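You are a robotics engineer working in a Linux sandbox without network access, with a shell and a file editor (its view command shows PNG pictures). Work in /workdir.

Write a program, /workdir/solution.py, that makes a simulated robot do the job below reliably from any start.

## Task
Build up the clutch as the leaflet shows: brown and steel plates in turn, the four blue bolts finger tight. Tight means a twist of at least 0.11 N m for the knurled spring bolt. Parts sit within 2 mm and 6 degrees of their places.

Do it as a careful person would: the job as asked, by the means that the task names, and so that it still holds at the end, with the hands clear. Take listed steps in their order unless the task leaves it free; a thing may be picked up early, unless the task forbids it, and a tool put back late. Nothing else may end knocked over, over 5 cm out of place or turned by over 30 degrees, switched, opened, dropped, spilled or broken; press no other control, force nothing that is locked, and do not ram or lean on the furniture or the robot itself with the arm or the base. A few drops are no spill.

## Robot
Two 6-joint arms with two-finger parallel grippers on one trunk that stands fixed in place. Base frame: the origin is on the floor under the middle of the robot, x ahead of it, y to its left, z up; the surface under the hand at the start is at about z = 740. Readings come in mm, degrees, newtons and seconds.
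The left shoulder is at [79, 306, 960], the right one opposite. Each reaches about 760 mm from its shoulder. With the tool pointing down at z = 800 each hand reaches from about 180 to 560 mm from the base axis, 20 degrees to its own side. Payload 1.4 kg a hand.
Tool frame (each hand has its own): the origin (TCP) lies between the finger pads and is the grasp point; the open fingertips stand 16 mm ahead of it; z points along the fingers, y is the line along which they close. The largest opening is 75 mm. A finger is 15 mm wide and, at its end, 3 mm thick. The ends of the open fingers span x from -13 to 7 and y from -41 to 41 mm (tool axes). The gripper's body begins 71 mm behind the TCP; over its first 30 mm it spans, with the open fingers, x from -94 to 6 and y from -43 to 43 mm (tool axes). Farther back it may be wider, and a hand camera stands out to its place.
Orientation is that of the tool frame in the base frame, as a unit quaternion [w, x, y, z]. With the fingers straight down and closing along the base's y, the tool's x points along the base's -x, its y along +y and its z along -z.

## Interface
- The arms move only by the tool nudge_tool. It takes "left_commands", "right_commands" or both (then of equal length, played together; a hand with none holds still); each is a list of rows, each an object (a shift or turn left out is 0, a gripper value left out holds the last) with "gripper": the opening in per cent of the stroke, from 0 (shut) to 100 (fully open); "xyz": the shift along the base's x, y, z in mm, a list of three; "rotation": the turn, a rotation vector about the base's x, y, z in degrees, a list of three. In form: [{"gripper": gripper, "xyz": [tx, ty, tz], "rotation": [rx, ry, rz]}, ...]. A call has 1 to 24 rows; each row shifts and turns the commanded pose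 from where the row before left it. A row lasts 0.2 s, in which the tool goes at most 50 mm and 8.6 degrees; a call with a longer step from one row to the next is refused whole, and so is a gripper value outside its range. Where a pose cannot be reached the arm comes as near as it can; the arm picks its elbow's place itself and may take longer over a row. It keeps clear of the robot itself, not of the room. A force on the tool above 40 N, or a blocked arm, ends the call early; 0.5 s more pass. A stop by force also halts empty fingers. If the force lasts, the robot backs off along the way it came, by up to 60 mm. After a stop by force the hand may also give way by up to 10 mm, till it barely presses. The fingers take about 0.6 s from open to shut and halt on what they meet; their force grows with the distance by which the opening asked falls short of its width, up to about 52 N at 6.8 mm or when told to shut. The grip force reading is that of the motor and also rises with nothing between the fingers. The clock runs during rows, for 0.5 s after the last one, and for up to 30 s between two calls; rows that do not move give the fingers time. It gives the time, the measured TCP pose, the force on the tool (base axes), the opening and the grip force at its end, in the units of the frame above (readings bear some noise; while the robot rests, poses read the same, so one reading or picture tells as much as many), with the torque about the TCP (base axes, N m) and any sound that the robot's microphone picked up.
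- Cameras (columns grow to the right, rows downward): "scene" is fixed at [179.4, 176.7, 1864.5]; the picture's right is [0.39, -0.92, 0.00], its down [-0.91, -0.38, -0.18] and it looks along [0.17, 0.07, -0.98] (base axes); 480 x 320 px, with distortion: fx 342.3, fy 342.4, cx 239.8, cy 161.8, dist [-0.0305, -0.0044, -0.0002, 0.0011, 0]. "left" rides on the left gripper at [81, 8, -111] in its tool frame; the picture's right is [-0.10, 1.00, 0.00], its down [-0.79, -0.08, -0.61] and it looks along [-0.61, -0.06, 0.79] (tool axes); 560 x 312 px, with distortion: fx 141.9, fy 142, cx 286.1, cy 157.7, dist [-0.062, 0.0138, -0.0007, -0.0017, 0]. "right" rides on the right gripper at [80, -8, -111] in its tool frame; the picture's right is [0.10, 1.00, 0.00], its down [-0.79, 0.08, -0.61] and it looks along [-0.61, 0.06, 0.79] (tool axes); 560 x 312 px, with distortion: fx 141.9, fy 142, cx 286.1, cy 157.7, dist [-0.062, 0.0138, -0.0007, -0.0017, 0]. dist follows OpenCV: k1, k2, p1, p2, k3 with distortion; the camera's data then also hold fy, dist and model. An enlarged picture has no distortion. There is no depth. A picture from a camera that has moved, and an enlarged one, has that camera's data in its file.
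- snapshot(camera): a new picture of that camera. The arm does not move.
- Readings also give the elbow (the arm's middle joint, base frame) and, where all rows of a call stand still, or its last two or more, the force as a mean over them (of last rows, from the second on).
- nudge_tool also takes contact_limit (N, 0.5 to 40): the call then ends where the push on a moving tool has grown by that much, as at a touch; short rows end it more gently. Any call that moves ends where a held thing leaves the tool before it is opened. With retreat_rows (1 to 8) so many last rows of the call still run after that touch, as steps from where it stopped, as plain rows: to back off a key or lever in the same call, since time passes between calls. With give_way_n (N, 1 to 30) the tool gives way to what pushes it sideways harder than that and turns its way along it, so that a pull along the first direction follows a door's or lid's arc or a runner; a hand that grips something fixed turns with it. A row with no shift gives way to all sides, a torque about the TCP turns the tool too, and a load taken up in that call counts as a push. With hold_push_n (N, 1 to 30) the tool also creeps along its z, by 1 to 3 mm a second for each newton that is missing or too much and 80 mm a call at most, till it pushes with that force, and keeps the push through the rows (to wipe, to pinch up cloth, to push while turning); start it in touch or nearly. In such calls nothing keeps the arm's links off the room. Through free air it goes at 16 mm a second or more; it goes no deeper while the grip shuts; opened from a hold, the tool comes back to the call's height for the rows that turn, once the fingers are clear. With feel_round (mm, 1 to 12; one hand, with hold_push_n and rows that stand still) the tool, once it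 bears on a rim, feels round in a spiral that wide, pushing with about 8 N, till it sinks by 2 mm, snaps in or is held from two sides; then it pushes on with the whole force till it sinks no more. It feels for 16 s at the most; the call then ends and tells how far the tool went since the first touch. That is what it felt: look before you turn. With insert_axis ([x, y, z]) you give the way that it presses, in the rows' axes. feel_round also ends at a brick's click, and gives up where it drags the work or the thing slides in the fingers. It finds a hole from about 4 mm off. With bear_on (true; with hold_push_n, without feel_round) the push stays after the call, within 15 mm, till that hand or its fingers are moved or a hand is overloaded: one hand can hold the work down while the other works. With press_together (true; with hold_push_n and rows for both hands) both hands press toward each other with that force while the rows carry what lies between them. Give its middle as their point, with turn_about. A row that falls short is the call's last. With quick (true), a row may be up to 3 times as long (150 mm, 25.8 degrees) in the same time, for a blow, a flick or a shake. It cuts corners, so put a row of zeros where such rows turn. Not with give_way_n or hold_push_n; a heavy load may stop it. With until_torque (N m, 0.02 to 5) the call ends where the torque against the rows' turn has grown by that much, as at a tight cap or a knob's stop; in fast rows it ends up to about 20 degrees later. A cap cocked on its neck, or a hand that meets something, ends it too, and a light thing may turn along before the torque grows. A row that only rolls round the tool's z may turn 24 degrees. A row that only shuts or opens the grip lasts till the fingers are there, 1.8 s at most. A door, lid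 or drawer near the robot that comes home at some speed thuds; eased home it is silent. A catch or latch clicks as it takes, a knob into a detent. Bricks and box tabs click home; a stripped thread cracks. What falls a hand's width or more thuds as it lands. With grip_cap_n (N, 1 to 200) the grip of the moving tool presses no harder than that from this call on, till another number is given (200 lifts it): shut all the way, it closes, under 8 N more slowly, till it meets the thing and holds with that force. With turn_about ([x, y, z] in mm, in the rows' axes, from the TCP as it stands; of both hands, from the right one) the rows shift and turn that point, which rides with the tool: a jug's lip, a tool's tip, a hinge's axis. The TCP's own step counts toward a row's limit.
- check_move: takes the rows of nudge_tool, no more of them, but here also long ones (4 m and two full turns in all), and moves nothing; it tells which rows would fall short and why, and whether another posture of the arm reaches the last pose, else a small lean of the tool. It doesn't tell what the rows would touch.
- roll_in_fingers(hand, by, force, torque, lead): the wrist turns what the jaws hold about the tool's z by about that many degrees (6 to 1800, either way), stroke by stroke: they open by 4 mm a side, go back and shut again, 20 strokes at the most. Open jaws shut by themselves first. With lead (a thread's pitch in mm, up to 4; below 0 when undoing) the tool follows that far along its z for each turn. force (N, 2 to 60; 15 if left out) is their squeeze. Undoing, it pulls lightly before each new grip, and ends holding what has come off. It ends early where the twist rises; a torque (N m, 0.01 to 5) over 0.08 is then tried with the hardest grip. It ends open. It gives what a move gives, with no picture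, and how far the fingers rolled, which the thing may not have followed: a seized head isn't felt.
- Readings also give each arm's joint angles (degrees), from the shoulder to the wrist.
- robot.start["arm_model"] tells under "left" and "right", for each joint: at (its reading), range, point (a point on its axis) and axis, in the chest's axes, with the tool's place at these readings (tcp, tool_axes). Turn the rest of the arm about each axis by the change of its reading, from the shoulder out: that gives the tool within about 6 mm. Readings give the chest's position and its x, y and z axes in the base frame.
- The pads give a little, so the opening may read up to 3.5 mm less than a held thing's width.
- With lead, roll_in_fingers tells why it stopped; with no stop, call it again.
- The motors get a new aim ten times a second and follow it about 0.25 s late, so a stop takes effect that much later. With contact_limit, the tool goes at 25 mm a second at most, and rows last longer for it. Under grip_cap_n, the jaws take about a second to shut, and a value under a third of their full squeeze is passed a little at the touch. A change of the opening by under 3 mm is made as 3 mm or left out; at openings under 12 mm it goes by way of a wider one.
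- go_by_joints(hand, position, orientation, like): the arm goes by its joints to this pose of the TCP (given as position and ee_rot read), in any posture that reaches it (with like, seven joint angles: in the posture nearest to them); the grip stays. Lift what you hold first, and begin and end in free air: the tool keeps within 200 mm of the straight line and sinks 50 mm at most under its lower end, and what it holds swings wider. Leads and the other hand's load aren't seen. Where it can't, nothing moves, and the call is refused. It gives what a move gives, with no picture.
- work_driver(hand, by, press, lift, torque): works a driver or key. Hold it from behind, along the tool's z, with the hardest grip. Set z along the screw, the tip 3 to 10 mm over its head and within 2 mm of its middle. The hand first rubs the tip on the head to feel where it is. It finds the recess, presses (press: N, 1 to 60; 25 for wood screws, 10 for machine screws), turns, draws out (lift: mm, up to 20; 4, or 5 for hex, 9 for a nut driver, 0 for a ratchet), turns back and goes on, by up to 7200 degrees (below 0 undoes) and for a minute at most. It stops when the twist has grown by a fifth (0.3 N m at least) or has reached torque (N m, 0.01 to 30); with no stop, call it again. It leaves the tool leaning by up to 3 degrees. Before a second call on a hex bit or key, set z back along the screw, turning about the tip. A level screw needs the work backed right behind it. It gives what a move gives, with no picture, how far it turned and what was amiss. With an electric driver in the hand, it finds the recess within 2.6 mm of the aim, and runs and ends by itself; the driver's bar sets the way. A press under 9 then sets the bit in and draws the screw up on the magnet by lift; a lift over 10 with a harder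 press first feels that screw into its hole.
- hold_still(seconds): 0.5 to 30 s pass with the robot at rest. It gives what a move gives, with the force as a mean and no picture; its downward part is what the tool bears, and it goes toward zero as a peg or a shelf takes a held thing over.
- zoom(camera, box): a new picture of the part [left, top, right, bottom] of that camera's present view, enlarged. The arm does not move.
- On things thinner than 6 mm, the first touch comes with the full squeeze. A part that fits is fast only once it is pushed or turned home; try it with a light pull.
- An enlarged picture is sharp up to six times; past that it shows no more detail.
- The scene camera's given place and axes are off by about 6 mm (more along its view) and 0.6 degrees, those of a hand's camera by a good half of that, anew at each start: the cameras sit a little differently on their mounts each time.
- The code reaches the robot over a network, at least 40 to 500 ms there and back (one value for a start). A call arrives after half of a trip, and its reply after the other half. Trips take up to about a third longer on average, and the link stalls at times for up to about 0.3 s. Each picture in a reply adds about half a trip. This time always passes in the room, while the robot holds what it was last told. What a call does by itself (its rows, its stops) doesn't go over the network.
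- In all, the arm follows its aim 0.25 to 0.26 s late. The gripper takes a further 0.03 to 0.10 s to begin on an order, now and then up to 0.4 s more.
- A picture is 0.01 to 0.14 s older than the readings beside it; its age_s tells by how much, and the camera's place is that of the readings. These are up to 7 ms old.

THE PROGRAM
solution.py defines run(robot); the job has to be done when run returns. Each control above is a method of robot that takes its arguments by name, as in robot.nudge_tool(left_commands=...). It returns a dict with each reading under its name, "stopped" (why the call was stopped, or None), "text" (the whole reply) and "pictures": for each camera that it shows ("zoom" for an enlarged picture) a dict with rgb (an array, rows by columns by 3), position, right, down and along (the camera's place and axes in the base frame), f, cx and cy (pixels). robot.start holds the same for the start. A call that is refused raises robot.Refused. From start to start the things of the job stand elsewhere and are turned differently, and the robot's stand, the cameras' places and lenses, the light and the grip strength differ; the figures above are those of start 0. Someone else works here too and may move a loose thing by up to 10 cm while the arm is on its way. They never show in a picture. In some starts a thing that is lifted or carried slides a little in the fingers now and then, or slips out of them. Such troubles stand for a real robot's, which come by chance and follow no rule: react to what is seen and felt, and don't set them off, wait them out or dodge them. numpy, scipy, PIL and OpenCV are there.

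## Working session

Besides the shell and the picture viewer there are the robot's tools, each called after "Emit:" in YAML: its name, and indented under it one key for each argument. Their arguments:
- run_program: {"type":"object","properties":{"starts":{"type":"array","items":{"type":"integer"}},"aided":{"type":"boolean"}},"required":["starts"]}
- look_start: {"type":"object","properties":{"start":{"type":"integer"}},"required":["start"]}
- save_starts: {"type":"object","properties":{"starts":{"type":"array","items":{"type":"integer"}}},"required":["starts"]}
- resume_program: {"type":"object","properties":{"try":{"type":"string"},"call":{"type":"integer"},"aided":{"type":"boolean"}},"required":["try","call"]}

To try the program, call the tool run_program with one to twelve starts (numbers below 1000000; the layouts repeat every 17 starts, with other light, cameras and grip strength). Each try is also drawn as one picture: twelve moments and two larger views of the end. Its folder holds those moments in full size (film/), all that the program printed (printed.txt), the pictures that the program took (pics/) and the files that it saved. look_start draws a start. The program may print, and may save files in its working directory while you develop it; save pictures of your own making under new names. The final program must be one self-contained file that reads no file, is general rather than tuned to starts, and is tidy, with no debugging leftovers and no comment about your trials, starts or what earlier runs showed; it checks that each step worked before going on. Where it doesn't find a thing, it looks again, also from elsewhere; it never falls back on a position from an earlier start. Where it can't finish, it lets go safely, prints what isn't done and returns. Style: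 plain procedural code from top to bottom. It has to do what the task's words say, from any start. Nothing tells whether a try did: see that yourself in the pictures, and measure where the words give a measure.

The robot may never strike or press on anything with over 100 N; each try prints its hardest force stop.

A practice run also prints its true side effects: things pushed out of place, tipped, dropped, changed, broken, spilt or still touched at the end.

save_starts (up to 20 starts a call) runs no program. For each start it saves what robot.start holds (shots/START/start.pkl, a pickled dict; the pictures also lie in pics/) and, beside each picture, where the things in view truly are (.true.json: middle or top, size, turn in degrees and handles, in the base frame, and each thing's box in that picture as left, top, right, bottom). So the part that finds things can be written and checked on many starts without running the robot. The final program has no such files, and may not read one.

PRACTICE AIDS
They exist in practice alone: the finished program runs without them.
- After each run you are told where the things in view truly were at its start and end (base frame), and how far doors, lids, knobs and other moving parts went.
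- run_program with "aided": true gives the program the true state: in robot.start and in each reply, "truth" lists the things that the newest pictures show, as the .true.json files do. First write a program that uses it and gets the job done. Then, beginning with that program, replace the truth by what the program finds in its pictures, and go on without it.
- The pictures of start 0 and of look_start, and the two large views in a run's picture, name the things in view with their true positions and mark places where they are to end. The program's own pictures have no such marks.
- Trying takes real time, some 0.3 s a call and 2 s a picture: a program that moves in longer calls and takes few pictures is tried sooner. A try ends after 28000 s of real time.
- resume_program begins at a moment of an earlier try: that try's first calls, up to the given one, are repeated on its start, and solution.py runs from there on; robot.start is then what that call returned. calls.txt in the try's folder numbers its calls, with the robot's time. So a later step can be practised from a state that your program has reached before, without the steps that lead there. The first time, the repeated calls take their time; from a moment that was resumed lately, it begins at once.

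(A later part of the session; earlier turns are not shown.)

```bash
cd /workdir; grep -nE "plan |TROUBLE|relay|found|held|find " runs/042_start871/log.txt | cut -c1-200 | sed -n 1,70p; sed -n 85,175p src/g_find.py; sed -n 110,166p src/ga_fallen.py
```

```text
3:[  11 c33]   find scene {'basket': (1, [0.99]), 'green tr': (1, [0.99, 0.5]), 'brown pl': (4, [1.0, 1.0, 1.0, 1.0, 0.17]), 'steel pl': (3, [1.0, 1.0, 1.0, 0.64]), 'pressure': (1, [0.87, 0.29])}
7:[  40 c37] plan left brown plate [672.0, 133.0, 794.0] w 17.5 head 27 lean 47 48 cost 20 76
8:[  45 c39]   find left {'brown pl': (1, [0.82, 0.51, 0.33])}
9:[  45 c39] found brown plate [8.64, -8.34, 0.63, -1.16, -0.43, -0.52] 1.24 1 False
10:[  45 c39] plan left brown plate [672.0, 133.0, 794.0] w 17.5 head 27 lean 47 48 cost 19 76
18:[  63 c49]    held 0.59 [-0.21, 0.04, 0.23, -0.18, 0.06, -0.27] 16.6
20:[  66 c51]    held 0.53 [-0.25, 0.09, 0.06, -0.16, 0.11, -0.31] 16.6
23:[  69 c53]    held 0.53 [-0.24, -0.05, 0.06, -0.15, 0.05, -0.45] 16.6
31:[  75 c59] plan left steel plate [672.0, 133.0, 792.0] w 13.1 head -15 lean 48 48 cost 43 101
32:[  80 c61]   find left {'steel pl': (1, [0.97, 0.97, 0.37, 0.27])}
33:[  80 c61] found steel plate [-7.43, 4.88, -9.44, 0.1, 0.38, 0.08] 0.39 1 False
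34:[  80 c61] plan left steel plate [672.0, 133.0, 792.0] w 13.1 head -15 lean 43 44 cost 30 122
42:[  99 c71]    held 0.92 [-0.41, 0.04, 0.55, -0.14, 0.05, -0.14] 11.3
44:[ 102 c73]    held 0.92 [-0.37, -0.01, 0.68, -0.15, 0.02, -0.24] 11.3
47:[ 105 c75]    held 0.93 [-0.45, 0.05, 0.67, -0.13, 0.03, -0.25] 11.3
50:[ 108 c77]    held 0.94 [-0.49, 0.04, 0.63, -0.12, 0.03, -0.3] 11.3
58:[ 119 c83] plan left brown plate [672.0, 133.0, 794.0] w 17.5 head 27 lean 47 48 cost 22 78
59:[ 123 c85]   find left {'brown pl': (1, [0.87, 0.62, 0.34])}
60:[ 123 c85] found brown plate [4.34, -2.09, 0.78, -0.02, -0.13, -0.23] 0.13 1 False
61:[ 123 c85] plan left brown plate [672.0, 133.0, 794.0] w 17.5 head 27 lean 47 48 cost 21 78
71:[ 140 c96]    held 0.53 [0.7, 0.1, 0.07, 0.07, 0.23, 0.68] 16.4
73:[ 143 c98]    held 0.54 [1.23, 0.11, 0.05, 0.09, 0.13, 0.95] 16.4
76:[ 146 c100]    held 0.55 [1.32, -0.2, 0.05, 0.1, 0.06, 0.73] 16.4
84:[ 152 c106] plan right steel plate [463.0, -101.0, 751.0] w 13.1 head 13 lean 8 8 cost 8 19
85:[ 164 c110]   find right {'steel pl': (1, [1.0, 0.35, 0.21])}
86:[ 164 c110] found steel plate [-0.13, -2.4, -0.92, 0.69, -0.12, 3.12] 0.7 1 False
87:[ 164 c110] plan right steel plate [463.0, -101.0, 751.0] w 13.1 head 16 lean 8 8 cost 2 21
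95:[ 180 c120]    held 0.95 [0.1, -0.01, 0.58, -0.42, -0.17, -0.22] 11.3
97:[ 184 c123]    held 0.97 [-0.11, -0.26, 0.55, -0.36, -0.15, -0.24] 11.3
100:[ 187 c126]    held 0.97 [-0.02, -0.14, 0.43, -0.35, -0.14, -0.27] 11.3
104:[ 194 c131] plan left steel plate [672.0, 133.0, 792.0] w 13.1 head -13 lean 47 48 cost 52 110
105:[ 210 c136]   find left {'steel pl': (1, [0.97, 0.97, 0.36])}
106:[ 210 c136] found steel plate [-7.28, 5.4, -8.98, 0.04, 0.24, -0.36] 0.24 1 False
107:[ 210 c136] plan left steel plate [672.0, 133.0, 792.0] w 13.1 head -13 lean 43 44 cost 32 124
117:[ 230 c148]    held 0.91 [-0.11, 0.01, 0.42, -0.31, 0.08, 0.03] 11.3
119:[ 233 c150]    held 0.92 [-0.05, -0.1, 0.39, -0.32, 0.06, -0.03] 11.3
122:[ 236 c152]    held 0.93 [-0.09, -0.03, 0.39, -0.29, 0.05, -0.03] 11.3
130:[ 243 c158] plan left brown plate [672.0, 133.0, 794.0] w 17.5 head 27 lean 47 48 cost 2 58
131:[ 248 c160]   find left {'brown pl': (1, [0.84, 0.83, 0.34])}
132:[ 248 c160] found brown plate [7.3, -2.39, 4.86, -0.01, -0.16, -0.18] 0.16 1 False
133:[ 248 c160] plan left brown plate [672.0, 133.0, 794.0] w 17.5 head 27 lean 47 48 cost 2 58
143:[ 267 c171]    held 0.54 [-0.81, 0.16, 0.26, -0.72, 0.7, -0.03] 16.6
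145:[ 270 c173]    held 0.55 [-0.3, 0.06, 0.25, -0.76, 0.61, 0.07] 16.6
148:[ 273 c175]    held 0.49 [-0.25, -0.1, 0.28, -0.75, 0.51, -0.08] 16.6
156:[ 279 c181] plan right steel plate [463.0, -101.0, 751.0] w 13.1 head 16 lean 40 40 cost 3 44
157:[ 293 c186]   find right {'steel pl': (1, [0.97, 0.97])}
158:[ 293 c186] found steel plate [-1.02, -10.82, 3.06, -1.79, -1.06, 0.01] 2.08 1 False
159:[ 293 c186] plan right steel plate [463.0, -101.0, 751.0] w 13.1 head 16 lean 36 36 cost 6 43
167:[ 307 c195]    held 0.94 [0.02, -0.03, -0.09, -0.03, 0.02, 0.02] 11.3
169:[ 311 c198]    held 0.96 [0.02, -0.04, -0.05, -0.04, 0.0, 0.02] 11.3
172:[ 314 c201]    held 0.96 [0.03, -0.02, -0.1, -0.05, 0.0, 0.02] 11.3
176:[ 326 c206] plan left steel plate [672.0, 133.0, 792.0] w 13.1 head -13 lean 48 48 cost 34 111
177:[ 341 c211]   find left {'steel pl': (1, [0.97, 0.97])}
178:[ 341 c211] found steel plate [-2.84, 4.55, -8.88, 0.14, 0.39, 0.8] 0.41 1 False
179:[ 341 c211] plan left steel plate [672.0, 133.0, 792.0] w 13.1 head -12 lean 43 44 cost 33 125
187:[ 355 c220]    held 0.92 [-0.13, -0.01, 0.23, -0.25, 0.03, 0.05] 11.3
189:[ 359 c222]    held 0.92 [-0.04, -0.11, 0.19, -0.26, 0.02, -0.01] 11.3
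192:[ 361 c224]    held 0.93 [-0.1, -0.01, 0.23, -0.23, -0.0, -0.01] 11.3
200:[ 368 c230] plan left brown plate [672.0, 133.0, 794.0] w 17.5 head 27 lean 47 48 cost 8 64
201:[ 374 c232]   find left {'brown pl': (1, [0.85, 0.85])}
202:[ 374 c232] found brown plate [8.54, 0.85, 3.12, -0.08, -0.01, -0.35] 0.08 1 False
203:[ 374 c232] plan left brown plate [672.0, 133.0, 794.0] w 17.5 head 27 lean 47 48 cost 8 65
211:[ 390 c241]    held 0.49 [-1.29, 0.14, -0.01, -0.17, 0.31, -0.74] 16.6
213:[ 393 c243]    held 0.57 [-0.8, 0.16, -0.02, -0.14, 0.18, -0.59] 16.6
216:[ 396 c245]    held 0.51 [-0.64, -0.06, -0.03, -0.16, 0.08, -0.76] 16.6
225:[ 407 c266]   find left {'push rod': (1, [0.93, 0.42]), 'pusher': (1, [0.98, 0.52]), 'needle b': (1, [1.0, 0.0]), 'washer': (1, [1.0, 0.81]), 'spring': (3, [0.95, 0.91, 0.89, 0.29, 0.21]), 'bolt':
226:[ 407 c266] plan left push rod [672.0, 133.0, 776.0] w 8.0 head -13 lean 46 48 cost 4 118
228:[ 428 c269]   find left {'push rod': (1, [0.87, 0.45]), 'pusher': (1, [0.83, 0.35]), 'needle b': (0, [0.0, 0.0]), 'washer': (0, [0.76, 0.27]), 'spring': (0, []), 'bolt': (2, [1.0, 0.9, 0.39, 0.38,
229:[ 428 c269] found push rod [1.44, 0.18, 0.39, -0.58, -0.78, 0.19] 0.97 4 True
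230:[ 428 c269] plan left push rod [672.0, 133.0, 776.0] w 8.0 head -13 lean 48 48 cost 3 117
                     max(0.3, distance / view["f"]))
    if "tilt" in kind:
        starts = [guess @ flat(0, 0, 0, yaw) for yaw in kind["yaws"]]
        T, share = max([search(patch, kind["shape"], T, resting(T, 4, 0.3, 10), 4, enough=0.8, deep=False)
                        for T in starts], key=lambda fit: fit[1])
    else:
        tilt = 8 if kind["fallen"] else 1.5
        T, share = search(patch, kind["shape"], guess, (8, 8, 5, tilt, tilt, 10), 4, kind["yaws"], 0.88)
    shown = edges_in_view(view, T, visible(view, kind["shape"], T))[0]
    whole = len(shown) > 0.4 * len(kind["shape"](apply(inv(T), view["camera"][:3, 3])))
    likely = green_inside(view, T) if kind["name"] == "green tray" else right_metal(patch, kind, T)
    return T, share if whole and likely else 0.0


def built_steps(bot):
    return STEPS[:len(STEPS) - len(bot["steps"])]


def wanted(bot, name):
    """How many of a kind should still stand on the table."""
    return 1 if "width" not in KINDS[name] else sum(step[0] == name for step in bot["steps"])


def find(bot, camera, view, names, spots, sought=None):
    """The things of these kinds that the picture shows near the spots, as (name, pose) in the frame of the readings.
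    Of the sought kind a doubtful one is given if there is no sure one, unless a closer look has ruled it out."""
    shift, fits = bot["shift"][camera], []
    for name in [name for name in names if wanted(bot, name)]:
        upright = [flat(0, 0, KINDS[name]["rest"])]
        for _, guess in proposals(view, KINDS[name], shift, spots, upright)[:wanted(bot, name) + 4]:
            built_in = any(apart(shift @ place, guess) < 60 for place in bot["places"]["basket"])
            if name == "basket" or not built_in:
                pose, share = examine(view, KINDS[name], guess)
                fits.append((share - KINDS[name]["sure"], name, pose))
    things = []
    for margin, name, pose in sorted(fits, key=lambda fit: -fit[0]):
        count = sum(other == name for other, _ in things)
        alone = all(apart(pose, T) > 14 or "green tray" in (name, other) for other, T in things)
        ruled_out = any(apart(shift @ T, pose) < 14 for other, T in bot["mistaken"] if other == name)
        worth_a_look = name == sought and margin > -0.2 and not count and not ruled_out
        if alone and count < wanted(bot, name) and (margin > 0 or worth_a_look):
            things.append((name, pose))
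    say('  find', camera, {n[:8]: (sum(t[0] == n for t in things), sorted([round(m + KINDS[n]['sure'], 2) for m, o, _ in fits if o == n])[::-1][:wanted(bot, n) + 1]) for n in names if wanted(bot, n)})
    return things


def note(bot, name, place):
    """Keeps a thing's place, in place of an older one near it; the one nearest to the builder comes first."""
    others = [T for T in bot["places"][name] if apart(T, place) > max(14, KINDS[name]["radius"])]
    places = (others + [place])[-wanted(bot, name):]
    bot["places"][name] = sorted(places, key=lambda T: distance_from(BUILDER, T))


def forget(bot, name, place):
    bot["places"][name] = sorted(bot["places"][name], key=lambda T: apart(T, place))[1:]


def rule_out(bot, part, place):
    """Keeps in mind that a part is not to be had at a place."""
    bot["mistaken"].append((part["name"], place))
    if not part["fallen"]:
        forget(bot, part["name"], place)


def survey(bot, camera, names, spots, sought):
    """Notes where the camera finds things of these kinds."""
    view = panorama(bot, camera, apply(bot["shift"][camera], np.vstack([spots, spots + [0, 0, 60]])))
    if camera == "scene" and not bot["first scene"]:
        bot["first scene"] = view
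    for name, pose in find(bot, camera, view, names, spots, sought) if view else []:
        place = inv(bot["shift"][camera]) @ pose
        note(bot, name, flat(*place[:2, 3], TABLE + KINDS[name]["rest"], yaw_of(place)))


def fit_landmark(bot, camera, name, radius, more=np.zeros((0, 3))):
    """A picture of the basket or the green tray, and its pose there; None in place of the pose if it isn't seen."""
    guess = bot["shift"][camera] @ bot["places"][name][0]
    if name == "basket":
        shape, points = partial(basket_shape, solids=bot["solids"]), outline(guess, 62 + radius, 48, 72)
    else:
        shape = near_tray_shape
        points = apply(guess, [[x * (70 + radius), y * (110 + radius), 6] for x in (-1, 0, 1) for y in (-1, 0, 1)])
    view = look(bot, camera, np.vstack([points, more]))
    view["hidden"] = covering(bot, camera, with_basket=name != "basket")
    spread = (8, 8, 8, 3, 3, 3)
    yaws = (0,) if radius < 20 else (0, -5, 5) if radius < 45 else (0, -6, 6, -12, 12, -18, 18)
    pose, share = search(view, shape, guess, spread, radius, yaws, 0.75 if name == "basket" else 0.95)
    tops = [(KINDS[part]["shape"], flat(*spot, height)) for part, spot, height in built_steps(bot)
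            if part in ("pressure plate", "bolt")]
    if name == "basket" and tops and share < 0.75:
        start = search(view, partial(shape, tops=tops), guess, spread, radius, yaws, 0.75)[0]
def behind_arms(bot, points):
    """Which points an arm may hide from the scene camera."""
    eye, balls = bot["pose"]["scene"][:3, 3], []
    for hand in SIDE:
        joints = [shoulder(hand) - [0, 0, 150], shoulder(hand), bot["reply"][hand + "_elbow"],
                  *apply(bot["pose"][hand], [-TCP, CAMERA_BODY, [0, 0, 0]])]
        balls += [np.linspace(a, b, 7) for a, b in zip(joints, joints[1:])]
    rays = (points - eye) / np.linalg.norm(points - eye, axis=1, keepdims=True)
    return (np.linalg.norm(np.cross(rays[:, None], np.vstack(balls) - eye), axis=2) < 65).any(1)


def changed(bot, view, spots):
    """Which spots the scene camera doesn't see, or sees otherwise than at first."""
    square = np.array([[x, y, 8.0] for x in range(-20, 21) for y in range(-20, 21)])
    first, now = [np.log(sample(softened(seen["image"]), project(seen, spots[:, None] + square)) + 20)
                  for seen in (bot["first scene"], view)]
    ratio = (now - first - np.median(now - first, axis=1, keepdims=True))[:, np.abs(square).max(1) <= 10]
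    return ((np.abs(ratio).max(2) > 0.15).mean(1) > 0.08) | view["hidden"](spots + [0, 0, 8]) | behind_arms(bot, spots)


def seek_fallen(bot, name, points, radius):
    """Looks round these points for a part that lies about: with the scene camera, then with the hands from one side
    after another.  Gives the part and its place."""
    for hand in SIDE:
        park(bot, hand)
    spots = spots_round(np.mean(points, axis=0), 500)
    spots = spots[np.linalg.norm(spots[:, None, :2] - points, axis=2).min(1) < radius]
    camera, view, found = "scene", panorama(bot, "scene", spots), []
    if view and name in SMALL_PARTS and radius < 300:
        spots = spots[changed(bot, view, spots)]
    for point in [None] + [point + aside for aside in [(0, 0), (40, 110), (40, -110)] for point in points]:
        if point is not None:
            camera = BUILDER if distance_from(BUILDER, flat(*point, 0)) < 640 else HELPER
            watch_from(bot, camera, point)
            if not see_landmark(bot, camera, "basket", 45):
                see_landmark(bot, camera, "green tray", 45)
            view = panorama(bot, camera, apply(bot["shift"][camera], spots)) if len(spots) else None
        for rating, part, place in find_fallen(bot, camera, view, name, spots) if view else []:
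            doubt = 0.15 * sum(other == name and apart(T, place) < 14 for other, T in bot["mistaken"])
            found.append((rating - doubt - np.linalg.norm(place[:2, 3] - points, axis=1).min() / 2500, part, place))
        found.sort(key=lambda entry: -entry[0])
        if found and found[0][0] > (0.55 if name == "spring" else 0.68):
            break
    if not found or found[0][0] < 0.38:
        raise RuntimeError(f"the {name} is not to be found")
    return found[0][1:]


def whereabouts(bot, name, troubles):
    """The next part of this kind and its place.  One that has left the fingers has to be found before any other."""
    if bot["loose"] is not None:
        return seek_fallen(bot, name, bot["loose"][None, :2], min(170 + 25 * troubles, 320))
    if survey_for(bot, name):
        return KINDS[name], bot["places"][name][0]
    last_seen = [T for other, T in bot["vacated"] + bot["mistaken"] if other == name][-2:]
    points = [T[:2, 3] for T in last_seen + bot["places"]["green tray"] + [locate(bot, "basket")]]
    return seek_fallen(bot, name, np.array(points), 200)
```

```bash
cd /workdir; ls runs/042_start871/ | head -80; cat runs/042_start871/printed.txt | tail -30 | cut -c1-250; grep -n "survey_for\|whereabouts" src/*.py
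```

```text
bot106.pkl
bot158.pkl
bot181.pkl
bot230.pkl
bot251.pkl
bot293.pkl
bot324.pkl
bot351.pkl
bot378.pkl
bot406.pkl
bot441.pkl
bot478.pkl
bot515.pkl
bot552.pkl
bot589.pkl
bot59.pkl
bot626.pkl
bot661.pkl
bot698.pkl
bot735.pkl
bot772.pkl
bot83.pkl
calls.txt
film
film.png
lens.pkl
log.txt
pics
printed.txt
solution.py
v0036.jpg
v0037.jpg
v0042.jpg
v0044.jpg
v0048.jpg
v0049.jpg
v0051.jpg
v0053.jpg
v0055.jpg
v0058.jpg
v0064.jpg
v0066.jpg
v0070.jpg
v0071.jpg
v0073.jpg
v0075.jpg
v0077.jpg
v0079.jpg
v0082.jpg
v0087.jpg
v0089.jpg
v0091.jpg
v0095.jpg
v0096.jpg
v0098.jpg
v0100.jpg
v0102.jpg
v0105.jpg
v0113.jpg
v0115.jpg
v0119.jpg
v0120.jpg
v0122.jpg
v0123.jpg
v0125.jpg
v0126.jpg
v0128.jpg
v0139.jpg
v0141.jpg
v0143.jpg
v0147.jpg
v0148.jpg
v0150.jpg
v0152.jpg
v0154.jpg
v0157.jpg
v0162.jpg
v0164.jpg
v0166.jpg
v0170.jpg
pressure plate: the pressure plate is not where it was seen
pressure plate: the pressure plate is not where it was seen
pressure plate: the pressure plate is not where it was seen
pressure plate: the pressure plate is not where it was seen
pressure plate: the pressure plate is not where it was seen
pressure plate: the pressure plate is not where it was seen
pressure plate: the pressure plate is not where it was seen
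pressure plate: the pressure plate is not where it was seen
pressure plate: the pressure plate is not where it was seen
pressure plate: the pressure plate is not where it was seen
pressure plate: the pressure plate is not where it was seen
Not built in: pressure plate, spring, spring, spring, spring, bolt, bolt, bolt, bolt
Traceback (most recent call last):
  File "solution.py", line 2524, in run
    raise SystemError('partial test, ended on purpose')
SystemError: partial test, ended on purpose
src/g_find.py:259:def survey_for(bot, name):
src/g_find.py:268:    if not survey_for(bot, name):
src/ga_fallen.py:158:def whereabouts(bot, name, troubles):
src/ga_fallen.py:162:    if survey_for(bot, name):
src/j_main.py:21:    plan = pick(bot, *whereabouts(bot, name, troubles), basket_target(bot, KINDS[name], spot))
```

```bash
cd /workdir; grep -nE "plan |TROUBLE|relay|found|held|find " runs/042_start871/log.txt | cut -c1-200 | sed -n 100,135p; sed -n 235,275p src/g_find.py; cat src/j_main.py | sed -n 1,75p; grep -n "def relay" -A50 src/*.py; ls runs/042_start871/ | grep -E "v04[01]"
```

```text
351:[ 602 c383]   find right {'pressure': (1, [0.96, 0.95])}
352:[ 602 c383] found pressure plate [-12.82, -4.43, 0.67, -0.72, -0.47, -90.16] 0.78 1 False
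353:[ 602 c383] plan right pressure plate [443.0, -101.0, 751.0] w 23.8 head 8 lean 37 36 cost 9 90
354:[ 608 c385]   find right {'pressure': (1, [0.97, 0.41])}
355:[ 608 c385] found pressure plate [-2.18, -1.63, -0.21, -0.36, 0.59, -0.09] 0.55 1 False
356:[ 608 c385] plan right pressure plate [443.0, -101.0, 751.0] w 23.8 head 8 lean 36 36 cost 7 88
364:[ 625 c394]    held 0.86 [-0.27, -0.31, 0.67, -0.02, -0.05, -0.08] 22.9
368:[ 640 c401] plan left pressure plate [672.0, 133.0, 806.0] w 23.8 head -43 lean 52 52 cost 3 71
369:[ 656 c406]   find left {'pressure': (0, [0.36, 0.32])}
370:[ 656 c406] TROUBLE pressure plate RuntimeError the pressure plate is not where it was seen
375:[ 666 c438]   find scene {'pressure': (1, [0.96, 0.18])}
376:[ 666 c438] plan left pressure plate [672.0, 133.0, 806.0] w 23.8 head -41 lean 52 52 cost 3 70
377:[ 685 c441]   find left {'pressure': (0, [0.36, 0.35])}
378:[ 685 c441] TROUBLE pressure plate RuntimeError the pressure plate is not where it was seen
383:[ 700 c475]   find scene {'pressure': (1, [0.95, 0.18])}
384:[ 700 c475] plan left pressure plate [672.0, 133.0, 806.0] w 23.8 head -41 lean 52 52 cost 3 70
385:[ 719 c478]   find left {'pressure': (0, [0.35, 0.31])}
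386:[ 719 c478] TROUBLE pressure plate RuntimeError the pressure plate is not where it was seen
391:[ 734 c512]   find scene {'pressure': (1, [0.95, 0.18])}
392:[ 734 c512] plan left pressure plate [672.0, 133.0, 806.0] w 23.8 head -41 lean 52 52 cost 3 70
393:[ 751 c515]   find left {'pressure': (0, [0.37, 0.31])}
394:[ 751 c515] TROUBLE pressure plate RuntimeError the pressure plate is not where it was seen
399:[ 767 c549]   find scene {'pressure': (1, [0.95, 0.17])}
400:[ 767 c549] plan left pressure plate [672.0, 133.0, 806.0] w 23.8 head -41 lean 52 52 cost 3 70
401:[ 786 c552]   find left {'pressure': (0, [0.35, 0.34])}
402:[ 786 c552] TROUBLE pressure plate RuntimeError the pressure plate is not where it was seen
407:[ 802 c586]   find scene {'pressure': (1, [0.95, 0.18])}
408:[ 802 c586] plan left pressure plate [672.0, 133.0, 806.0] w 23.8 head -41 lean 52 52 cost 3 70
409:[ 818 c589]   find left {'pressure': (0, [0.35, 0.31])}
410:[ 818 c589] TROUBLE pressure plate RuntimeError the pressure plate is not where it was seen
415:[ 832 c623]   find scene {'pressure': (1, [0.95, 0.18])}
416:[ 832 c623] plan left pressure plate [672.0, 133.0, 806.0] w 23.8 head -41 lean 52 52 cost 3 70
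417:[ 852 c626]   find left {'pressure': (0, [0.35, 0.34])}
418:[ 852 c626] TROUBLE pressure plate RuntimeError the pressure plate is not where it was seen
423:[ 864 c658]   find scene {'pressure': (1, [0.95, 0.18])}
424:[ 864 c658] plan left pressure plate [672.0, 133.0, 806.0] w 23.8 head -41 lean 52 52 cost 3 70
        elif hand:
            watch_from(bot, hand, np.array(point, float))
        names = [other for other in KINDS
                 if other not in SMALL_PARTS and len(bot["places"][other]) < wanted(bot, other)]
        spots = spots_round(point, 450) if camera == hand else spots_round((480, 0), 800)
        survey(bot, camera, names, spots, name if "width" in KINDS[name] else None)
        if known(bot, LANDMARKS + [name]):
            break
    if unchecked and known(bot, LANDMARKS):
        check_tray(bot)


def survey_tray(bot, name):
    """Looks for the small parts on and round the green tray, from side after side, till one of this kind is seen."""
    for hand, aside in TRAY_LOOKOUTS:
        middle = locate(bot, "green tray")[:2, 3]
        watch_from(bot, hand, middle + aside)
        tray_gone = not see_landmark(bot, hand, "green tray", 45) and see_landmark(bot, hand, "basket", 45)
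        names = SMALL_PARTS + ["green tray"] * bool(tray_gone)
        survey(bot, hand, names, spots_round(middle + np.array([40, 0]), 290 if any(aside) else 230), name)
        if bot["places"][name]:
            return


def survey_for(bot, name):
    """The places of the things of this kind; they are looked for if none is known."""
    if not bot["places"][name]:
        (survey_tray if name in SMALL_PARTS else survey_table)(bot, name)
    return bot["places"][name]


def locate(bot, name):
    """The place of the nearest thing of this kind."""
    if not survey_for(bot, name):
        raise RuntimeError(f"no {name} is to be seen")
    return bot["places"][name][0]


def carry_along(bot, old, new):
    """Moves what was noted on the green tray along with the tray."""
    def carried(T):


# ---------------------------------------------------------------- the job

MOST_TROUBLES = 10
MOST_ACTIONS = 30


def recover(bot):
    """After a trouble: lifts the hands clear, and makes sure of where the basket and the green tray stand."""
    for hand in SIDE:
        if bot["pose"][hand][2, 3] < CARRY_HEIGHT + 10:
            if not bot["held"][hand] and bot["opening"][hand] > 4:
                send(bot, hand, [grip_row(bot["opening"][hand] + 6)])
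            lift(bot, hand, max(20.0, CARRY_HEIGHT + 25 - bot["pose"][hand][2, 3]))
    check_landmarks(bot)


def fetch(bot, name, spot, troubles):
    """Takes the next part of this kind: into the builder's hand, or else to a place where the builder can take it."""
    plan = pick(bot, *whereabouts(bot, name, troubles), basket_target(bot, KINDS[name], spot))
    if plan["target"] is None:
        lay_down(bot, plan["hand"])
    elif not plan["target"]["guided"]:
        set_down(bot, plan["hand"], plan["target"])


def let_go_over(bot, spot):
    """Whether the part in work has left the fingers over this spot of the basket."""
    if bot["loose"] is None:
        return False
    return np.linalg.norm((bot["loose"] - apply(locate(bot, "basket"), [*spot, 0]))[:2]) < 30


def finish(bot, name, spot, height, troubles):
    """Tells whether the part that was let go over its seat sits there, after pressing or turning it home."""
    if apart(bot["pose"][BUILDER], locate(bot, "basket")) > 140:
        watch_from(bot, BUILDER, locate(bot, "basket")[:2, 3], 60)
    if name == "bolt":
        head = find_head(bot, spot)
        if head is None:
            return False
        tighten(bot, spot, head, troubles)
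    return settle(bot, name, spot, height)


def build_in(bot, name, spot, height, errors):
    """Does one step of the leaflet, and tells whether it is done."""
    troubles, shaken, tries_with_grip = 0, False, 0
    bot["failed grips"] = []
    for _ in range(MOST_ACTIONS):
        try:
            if shaken:
                recover(bot)
                shaken = False
            holder = next((hand for hand in SIDE if bot["held"][hand]), None)
            tries_with_grip = tries_with_grip + 1 if holder else 0
            if holder and bot["held"][holder]["for basket"] and tries_with_grip % 4 in (1, 2):
                set_part(bot, BUILDER, basket_target(bot, KINDS[name], spot))
            elif holder:
                put_away(bot, holder)
            elif let_go_over(bot, spot) and finish(bot, name, spot, height, troubles):
                bot["loose"] = None
                return True
            else:
                fetch(bot, name, spot, troubles)
        except errors as trouble:
            print(f"{name}: {trouble}")
            trouble_hook(bot, name, trouble)
            troubles, shaken = troubles + 1, True
            if troubles > MOST_TROUBLES:
                break
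    return False


v0409.jpg
v0410.jpg
```

View /workdir/runs/042_start871/film.png

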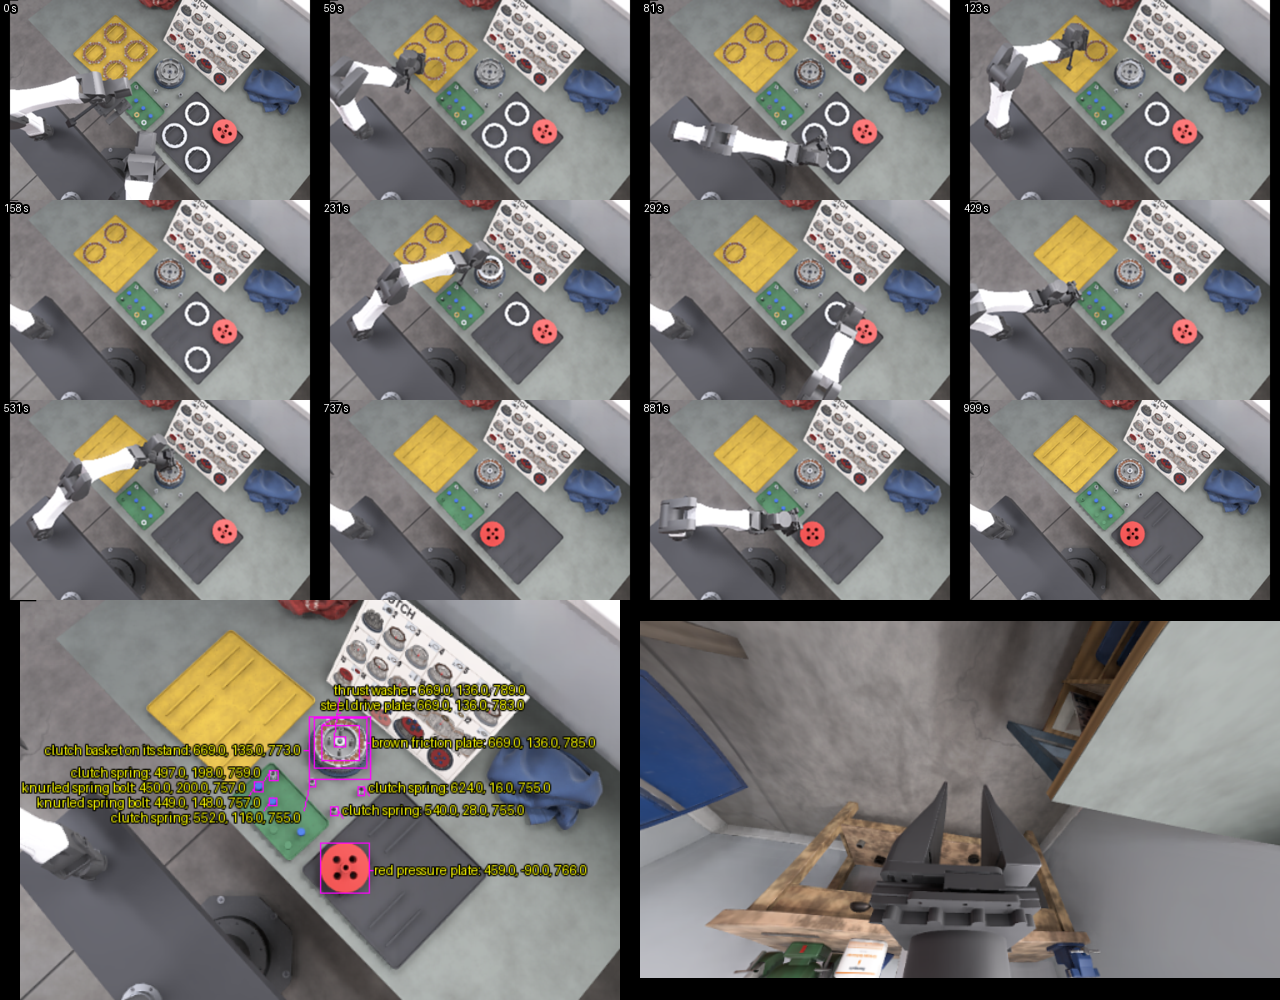

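```bash
cd /workdir; ls runs/042_start871/pics | grep -E "^(40[0-9]|44[01])"; sed -n 398,408p runs/042_start871/calls.txt | cut -c1-200; sed -n 357,374p runs/042_start871/log.txt | cut -c1-220; sed -n 1,86p src/g_find.py; ls /tmp/*.py | head -60
```

```text
401_zoom.json
401_zoom.png
405_zoom.json
405_zoom.png
406_zoom.json
406_zoom.png
408_zoom.json
408_zoom.png
398 633.5 s nudge_tool
399 634.7 s nudge_tool
400 637.2 s nudge_tool
401 640.0 s nudge_tool
402 645.8 s nudge_tool
403 647.4 s nudge_tool
404 653.0 s nudge_tool
405 656.0 s nudge_tool
406 656.0 s zoom
407 664.0 s nudge_tool
408 666.8 s nudge_tool
[ 615 c387]    part 0.98 [-0.71, 0.43, -0.06, 0.06, 0.04, 0.12]
[ 615 c387]    steer -0.0 aside [0.44, -0.99, 0.01] above 18.37 turn 0.65 pressed 0.0
[ 617 c389]    part 0.96 [-0.02, 0.15, 0.01, 0.05, 0.01, -0.02]
[ 617 c389]    steer -0.0 aside [-0.34, -0.19, 0.0] above 0.02 turn 0.73 pressed 0.0
[ 619 c390] grip 22.9 54.3 [0.13, 0.27, -0.01, -0.05, 0.19, 0.71]
[ 621 c391] bring right pressure plate 270 45.94 [34.38, 31.77, 114.47, 6.73, 115.77, 40.35]
[ 625 c393]    green tray 0.94 ([20.47, 8.72, -14.66, 0.71, 2.62, 0.54], np.float64(0.53))
[ 625 c394]    held 0.86 [-0.27, -0.31, 0.67, -0.02, -0.05, -0.08] 22.9
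[ 629 c396]    green tray 0.98 
[ 633 c398]    sink [0.2, -0.1, 1.8] [-9.7, -3.7, 19.3]
[ 634 c399]    sink [0.4, -0.2, 3.5] [-14.3, -3.9, 23.4]
[ 640 c401] plan left pressure plate [672.0, 133.0, 806.0] w 23.8 head -43 lean 52 52 cost 3 71
[ 656 c406]   find left {'pressure': (0, [0.36, 0.32])}
[ 656 c406] TROUBLE pressure plate RuntimeError the pressure plate is not where it was seen
[ 666 c409]    basket 0.98 ([1.2, 1.54, -1.34, 0.53, -0.23, 0.09], np.float64(1.0))
[ 666 c409]    landmark basket 1.36 0.09
[ 666 c410]    green tray 1.0 ([0.22, -0.34, 4.74, -0.69, -0.13, -0.13], np.float64(1.0))
[ 666 c410]    landmark green tray 0.97 -0.13


# ---------------------------------------------------------------- finding things on the table
# A lookout is a hand and the point over which it holds its camera: spread over the table, or round the green tray.

LANDMARKS = ["basket", "green tray"]
TABLE_LOOKOUTS = [(BUILDER, (300, 60)), (HELPER, (300, -60)), (BUILDER, (400, 520)), (HELPER, (450, -100)),
                  (BUILDER, (550, 120))]
TRAY_LOOKOUTS = [(BUILDER, (0, 0)), (BUILDER, (-30, 0)), (BUILDER, (60, 130)), (BUILDER, (90, -130)),
                 (HELPER, (90, -100)), (BUILDER, (200, 0))]


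def middle_of(kind, T):
    return apply(T, [0, 0, (kind["low"] + kind["top"]) / 2])


def spots_round(middle, radius):
    """A grid of points that covers a disc of the table, as far as the arms can work there."""
    steps = np.arange(-radius, radius + 1, 16.0)
    spots = np.array([[middle[0] + x, middle[1] + y, TABLE] for x in steps for y in steps if np.hypot(x, y) <= radius])
    return spots[(spots[:, 0] > 150) & (spots[:, 0] < 820)]


def cells_of(spots, eye, fineness, widest):
    """Splits the spots till each group looks small from the eye; gives each group's middle and half width."""
    low, high = spots.min(0), spots.max(0)
    middle, half = (low + high) / 2, (high - low).max() / 2 + 8
    if half < np.clip(fineness * np.linalg.norm(eye - middle), 9.0, widest):
        return [(middle, half)]
    side = spots[:, np.argmax(high - low)] < middle[np.argmax(high - low)]
    return cells_of(spots[side], eye, fineness, widest) + cells_of(spots[~side], eye, fineness, widest)


def proposals(view, kind, shift, spots, attitudes):
    """The (likeness, pose) pairs near the spots where the picture looks like the kind in one of these attitudes."""
    eye, big = view["camera"][:3, 3], kind["radius"] > 30
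    detail = 0.5 if not big else 1.5 if kind["fallen"] else 1.0
    height = np.mean([middle_of(kind, attitude)[2] for attitude in attitudes])
    spots = spots[in_picture(view, project(view, apply(shift, spots)))]
    if not len(spots):
        return []
    found, (fineness, widest) = [], (0.065, 150) if big else (0.12, 42)
    for middle, half in cells_of(spots, apply(inv(shift), eye), fineness, widest):
        patch = close_up(view, apply(shift, middle + [0, 0, height]),
                         1.4 * half + kind["radius"] + kind["top"] / 2 + 12, detail)
        for higher in (-14, 0, 14) if big and len(attitudes) == 1 and np.linalg.norm(eye - middle) < 350 else (0,):
            for attitude in attitudes:
                level, turned = shift @ frame(middle + attitude[:3, 3] + [0, 0, higher]), frame(R=attitude[:3, :3])
                edges = kind["rough"](apply(inv(level @ turned), eye))
                for likeness, pose in shifted_poses(patch, edges, level @ turned, 1.4 * half / detail, 4, 1.5):
                    point, origin = apply(inv(level), [pose[:3, 3], eye])
                    point = origin + (point - origin) * origin[2] / (origin[2] - point[2])
                    if np.abs(point).max() < half + 6 and likeness > 0.08:
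                        found.append((likeness, level @ frame(point) @ turned))
    poses = []
    for likeness, T in sorted(found, key=lambda pair: -pair[0]):
        if all(np.linalg.norm((T - other)[:3, 3]) > min(kind["radius"], 22) + 4 for _, other in poses):
            poses.append((likeness, T))
    return poses


def right_metal(view, kind, T, mirrored=0.0):
    """The bearing and the washer are alike but for the bearing's brass, which glare may hide on its face.
    mirrored: how much of a brass tint the wall may have from what the ring lies on."""
    if "brass" not in kind:
        return True
    wall = near_arc(13, kind["top"] / 2, ANY, apply(inv(T), view["camera"][:3, 3]))
    points = apply(T, np.vstack([wall] + [arc(radius, kind["top"], ANY, step=3) for radius in (7, 9.5, 12)])[:, :3])
    red, _, blue = colours_at(view, points).T
    tint = (red - blue) / (red + blue + 20) - mirrored * (np.arange(len(points)) < len(wall))
    return kind["brass"] == (np.percentile(tint * ~view["hidden"](points), 85) > 0.1)


def green_inside(view, T):
    """Whether most of the floor of a tray at T is green."""
    points = apply(T, [[x, y, 4] for x in range(-60, 61, 15) for y in range(-100, 101, 20)])
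    red, green, blue = colours_at(view, points).T
    return (green > 1.1 * np.maximum(red, blue)).mean() > 0.5


def examine(view, kind, guess):
    """The pose of a kind that may stand near the guess, and the share of its outline that shows there."""
    distance = np.linalg.norm((guess - view["camera"])[:3, 3])
    patch = close_up(view, middle_of(kind, guess), kind["radius"] + kind["top"] / 2 + 14,
                     max(0.3, distance / view["f"]))
    if "tilt" in kind:
/tmp/a1.py
/tmp/a2.py
/tmp/a3.py
/tmp/a4.py
/tmp/a5.py
/tmp/b1.py
/tmp/b2.py
/tmp/b3.py
/tmp/b4.py
/tmp/b5.py
/tmp/c1.py
/tmp/c10.py
/tmp/c11.py
/tmp/c12.py
/tmp/c2.py
/tmp/c3.py
/tmp/c4.py
/tmp/c5.py
/tmp/c6.py
/tmp/c7.py
/tmp/c8.py
/tmp/c9.py
/tmp/common.py
/tmp/d1.py
/tmp/d2.py
/tmp/d3.py
/tmp/d4.py
/tmp/d5.py
/tmp/d6.py
/tmp/drop.py
/tmp/ds_ring.py
/tmp/e1.py
/tmp/e2.py
/tmp/e3.py
/tmp/e4.py
/tmp/e5.py
/tmp/e6.py
/tmp/ed.py
/tmp/f1.py
/tmp/f2.py
/tmp/final.py
/tmp/final0.py
/tmp/final1.py
/tmp/fix1.py
/tmp/fix2.py
/tmp/fix3.py
/tmp/fk.py
/tmp/g1.py
/tmp/g2.py
/tmp/g3.py
/tmp/g4.py
/tmp/g5.py
/tmp/g6.py
/tmp/h2.py
/tmp/h3.py
/tmp/h4.py
/tmp/h5.py
/tmp/h6.py
/tmp/h7.py
/tmp/h8.py
```

View /workdir/runs/042_start871/pics/406_zoom.png

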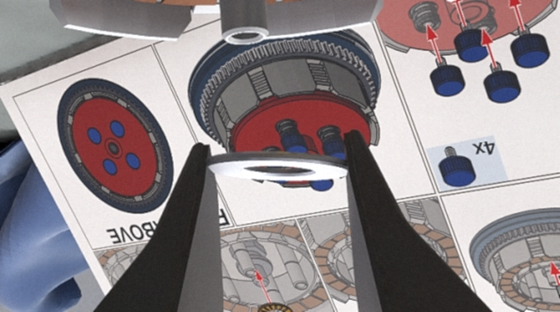

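```bash
cd /workdir; ls -t /tmp/*.py | head -12; grep -l "pkl" $(ls -t /tmp/*.py | head -30) | head -5; f=$(grep -l "bot.*pkl" $(ls -t /tmp/*.py | head -60) | head -1); echo $f; cat $f | head -50; grep -n "def trouble_hook" -A25 src/*.py dev*.py 2>/dev/null | head -60; grep -n "def look(" -A32 src/*.py; grep -n "def find_fallen" -A32 src/ga_fallen.py; ls runs/042_start871/pics | tr '\n' ' ' | cut -c1-1500
```

```text
/tmp/final.py
/tmp/run42.py
/tmp/p1.py
/tmp/mock3.py
/tmp/mock2.py
/tmp/mock.py
/tmp/p3.py
/tmp/run39.py
/tmp/fix3.py
/tmp/w5.py
/tmp/w3.py
/tmp/w1.py
/tmp/mock3.py
/tmp/mock2.py
/tmp/mock.py
/tmp/run37.py
/tmp/s1.py
/tmp/run37.py

def run(robot):
    bot = resume(robot, '/workdir/runs/035_start354/bot390.pkl')
    DEV['calls'] = 390
    name, spot, height = bot['steps'][0]
    fetch(bot, name, spot, 0)
    say('SET', [(x['centre'], x['foot_top_z'], x['tilt']) for x in true_things(bot, 'right') if 'red pres' in x['name']])
    park(bot, 'right')
src/z_dev.py:50:def trouble_hook(bot, name, trouble):
src/z_dev.py-51-    say('TROUBLE', name, type(trouble).__name__, trouble)
src/z_dev.py-52-    if not isinstance(trouble, RuntimeError): say(traceback.format_exc())
src/z_dev.py-53-    keep(bot)
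src/z_dev.py-54-    if bot['loose'] is not None and 'truth' in bot['robot'].start:
src/z_dev.py-55-        say('LOOSE', name, bot['loose'], [(x['centre'], x['foot_top_z'], x['tilt']) for x in true_things(bot) if WORD.get(name, name) in x['name'] and 'tray' not in x['name']])
src/z_dev.py-56-ERRORS = lambda robot: (RuntimeError, ValueError, cv2.error, robot.Refused)
src/z_dev.py-57-def resume(robot, path):
src/z_dev.py-58-    bot = pickle.load(open(path, 'rb')); bot['robot'] = Spy(robot); bot['lens'] = bot.get('lens') or pickle.load(open(path.rsplit('/', 1)[0] + '/lens.pkl', 'rb')); bot['held'] = dict.fromkeys(SIDE)
src/z_dev.py-59-    take_reading(bot, bot['robot'].hold_still(seconds=0.5)); return bot
src/z_dev.py-60-_run = run
src/z_dev.py-61-def run(robot):
src/z_dev.py-62-    try: _run(robot)
src/z_dev.py-63-    except TimeoutError: say('LIMIT')
src/z_dev.py-64-    except Exception: say('CRASH', traceback.format_exc()); raise
src/f_look.py:55:def look(bot, camera, points):
src/f_look.py-56-    """An enlarged picture that takes in these points.  It is taken again while the arm still sways."""
src/f_look.py-57-    for again in range(4):
src/f_look.py-58-        if again:
src/f_look.py-59-            bot["robot"].hold_still(seconds=0.6)
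src/f_look.py-60-        pixels, size = pixels_of(bot, camera, points)
src/f_look.py-61-        low, high, before = pixels.min(0) - 4, pixels.max(0) + 4, bot["pose"][camera]
src/f_look.py-62-        half = size / 2 * np.clip(((high - low) / size).max(), 1 / 6, 0.8)
src/f_look.py-63-        middle = np.clip((low + high) / 2, half, size - half)
src/f_look.py-64-        view = enlarged(bot, camera, middle - half, middle + half)
src/f_look.py-65-        if np.linalg.norm((bot["pose"][camera] - before)[:3, 3]) < 1.3:
src/f_look.py-66-            break
src/f_look.py-67-        say('   sway', (bot["pose"][camera] - before)[:3, 3])
src/f_look.py-68-    return {**view, "image": softened(view["image"])}
src/f_look.py-69-
src/f_look.py-70-
src/f_look.py-71-def panorama(bot, camera, points):
src/f_look.py-72-    """The sharpest picture of these points, put together from enlarged ones; None if they are out of sight."""
src/f_look.py-73-    pixels, size = pixels_of(bot, camera, points)
src/f_look.py-74-    fields = np.unique(np.floor(6 * pixels / size), axis=0)
src/f_look.py-75-    tiles = [enlarged(bot, camera, field * size / 6, (field + 1) * size / 6)
src/f_look.py-76-             for field in fields if 0 <= field.min() <= field.max() < 6]
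src/f_look.py-77-    if not tiles:
src/f_look.py-78-        return None
src/f_look.py-79-    f = np.median([tile["f"] for tile in tiles])
src/f_look.py-80-    corners = np.array([(corner - tile["centre"]) * f / tile["f"] for tile in tiles for corner in (0, size)])
src/f_look.py-81-    centre, (width, height) = -corners.min(0), np.ptp(corners, axis=0).astype(int)
src/f_look.py-82-    image = np.full((height, width, 3), 90, np.uint8)
src/f_look.py-83-    for tile in tiles:
src/f_look.py-84-        scale = f / tile["f"]
src/f_look.py-85-        cv2.warpAffine(np.ascontiguousarray(tile["image"], np.uint8),
src/f_look.py-86-                       np.c_[scale * np.eye(2), centre - scale * tile["centre"]], (width, height), image,
src/f_look.py-87-                       cv2.INTER_LINEAR, cv2.BORDER_TRANSPARENT)
80:def find_fallen(bot, camera, view, name, spots):
81-    """What looks like parts of this kind lying near the spots, as (rating, part, place), the likeliest first."""
82-    back, found = inv(bot["shift"][camera]), []
83-    eye = apply(back, view["camera"][:3, 3])
84-    on_basket = np.linalg.norm(spots[:, :2] - locate(bot, "basket")[:2, 3], axis=1) < 66
85-
86-    def plausible(part, pose):
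87-        return not accounted_for(bot, eye, part, back @ pose) and right_colour(view, part, pose)
88-
89-    for floor, where in [(3, spots[~on_basket])] + [(48, spots[on_basket])] * (name in STRIKING):
90-        for tilt in KINDS[name]["tilts"]:
91-            for part in fallen_parts(name, tilt):
92-                attitudes = attitudes_of(part, tilt, floor)
93-                guesses = [T for _, T in proposals(view, part, bot["shift"][camera], where, attitudes)
94-                           if np.linalg.norm((where - middle_of(part, back @ T))[:, :2], axis=1).min() < 18]
95-                for guess in [T for T in guesses if plausible(part, T)][:3]:
96-                    pose, share = examine(view, part, guess)
97-                    if 0.2 < share < 0.8:
98-                        pose, share = max((pose, share), examine(view, part, pose), key=lambda fit: fit[1])
99-                    place = back @ pose
100-                    astray = max(0.0, abs(lowest_of(part, place) - TABLE - floor - 2) - 8)
101-                    leaning = abs(wrap(tilt_of(place), 90)) > 12
102-                    if plausible(part, pose) and abs(tilt_of(place) - tilt) < 32:
103-                        place = on_its_floor(part, place, eye, floor) if name in TUMBLED_SHAPES else place
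104-                        found.append((share - 0.03 * astray - 0.07 * leaning, part, place))
105-    found.sort(key=lambda entry: -entry[0])
106-    say('  fallen', camera, name, len(spots), [(round(float(s), 2), (middle_of(KINDS[name], T) - [0, 0, TABLE]).round().tolist(), round(tilt_of(T))) for s, _, T in found[:4]])
107-    return [entry for entry in found if entry[0] > 0.4]
108-
109-
110-def behind_arms(bot, points):
111-    """Which points an arm may hide from the scene camera."""
112-    eye, balls = bot["pose"]["scene"][:3, 3], []
000_left.json 000_left.png 000_right.json 000_right.png 000_scene.json 000_scene.png 001_zoom.json 001_zoom.png 002_zoom.json 002_zoom.png 008_zoom.json 008_zoom.png 009_zoom.json 009_zoom.png 010_zoom.json 010_zoom.png 011_zoom.json 011_zoom.png 012_zoom.json 012_zoom.png 013_zoom.json 013_zoom.png 014_zoom.json 014_zoom.png 015_zoom.json 015_zoom.png 016_zoom.json 016_zoom.png 017_zoom.json 017_zoom.png 018_zoom.json 018_zoom.png 019_zoom.json 019_zoom.png 020_zoom.json 020_zoom.png 021_zoom.json 021_zoom.png 022_zoom.json 022_zoom.png 023_zoom.json 023_zoom.png 024_zoom.json 024_zoom.png 025_zoom.json 025_zoom.png 026_zoom.json 026_zoom.png 027_zoom.json 027_zoom.png 028_zoom.json 028_zoom.png 029_zoom.json 029_zoom.png 030_zoom.json 030_zoom.png 031_zoom.json 031_zoom.png 032_zoom.json 032_zoom.png 033_zoom.json 033_zoom.png 034_zoom.json 034_zoom.png 035_zoom.json 035_zoom.png 039_zoom.json 039_zoom.png 040_zoom.json 040_zoom.png 043_zoom.json 043_zoom.png 047_zoom.json 047_zoom.png 049_zoom.json 049_zoom.png 054_zoom.json 054_zoom.png 055_zoom.json 055_zoom.png 058_zoom.json 058_zoom.png 061_zoom.json 061_zoom.png 063_zoom.json 063_zoom.png 067_zoom.json 067_zoom.png 068_left.json 068_left.png 071_zoom.json 071_zoom.png 075_zoom.json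 075_zoom.png 077_zoom.json 077_zoom.png 083_zoom.json 083_zoom.png 084_zoom.json 084_zoom.png 086_zoom.json 086_zoom.png 089_zoom.json 089_zoom.png 091_zoom.json 091_zoom.png 093_zoom.json 093_zoom.png 097_zoom.json 097_zoom.png 098_left.js
```

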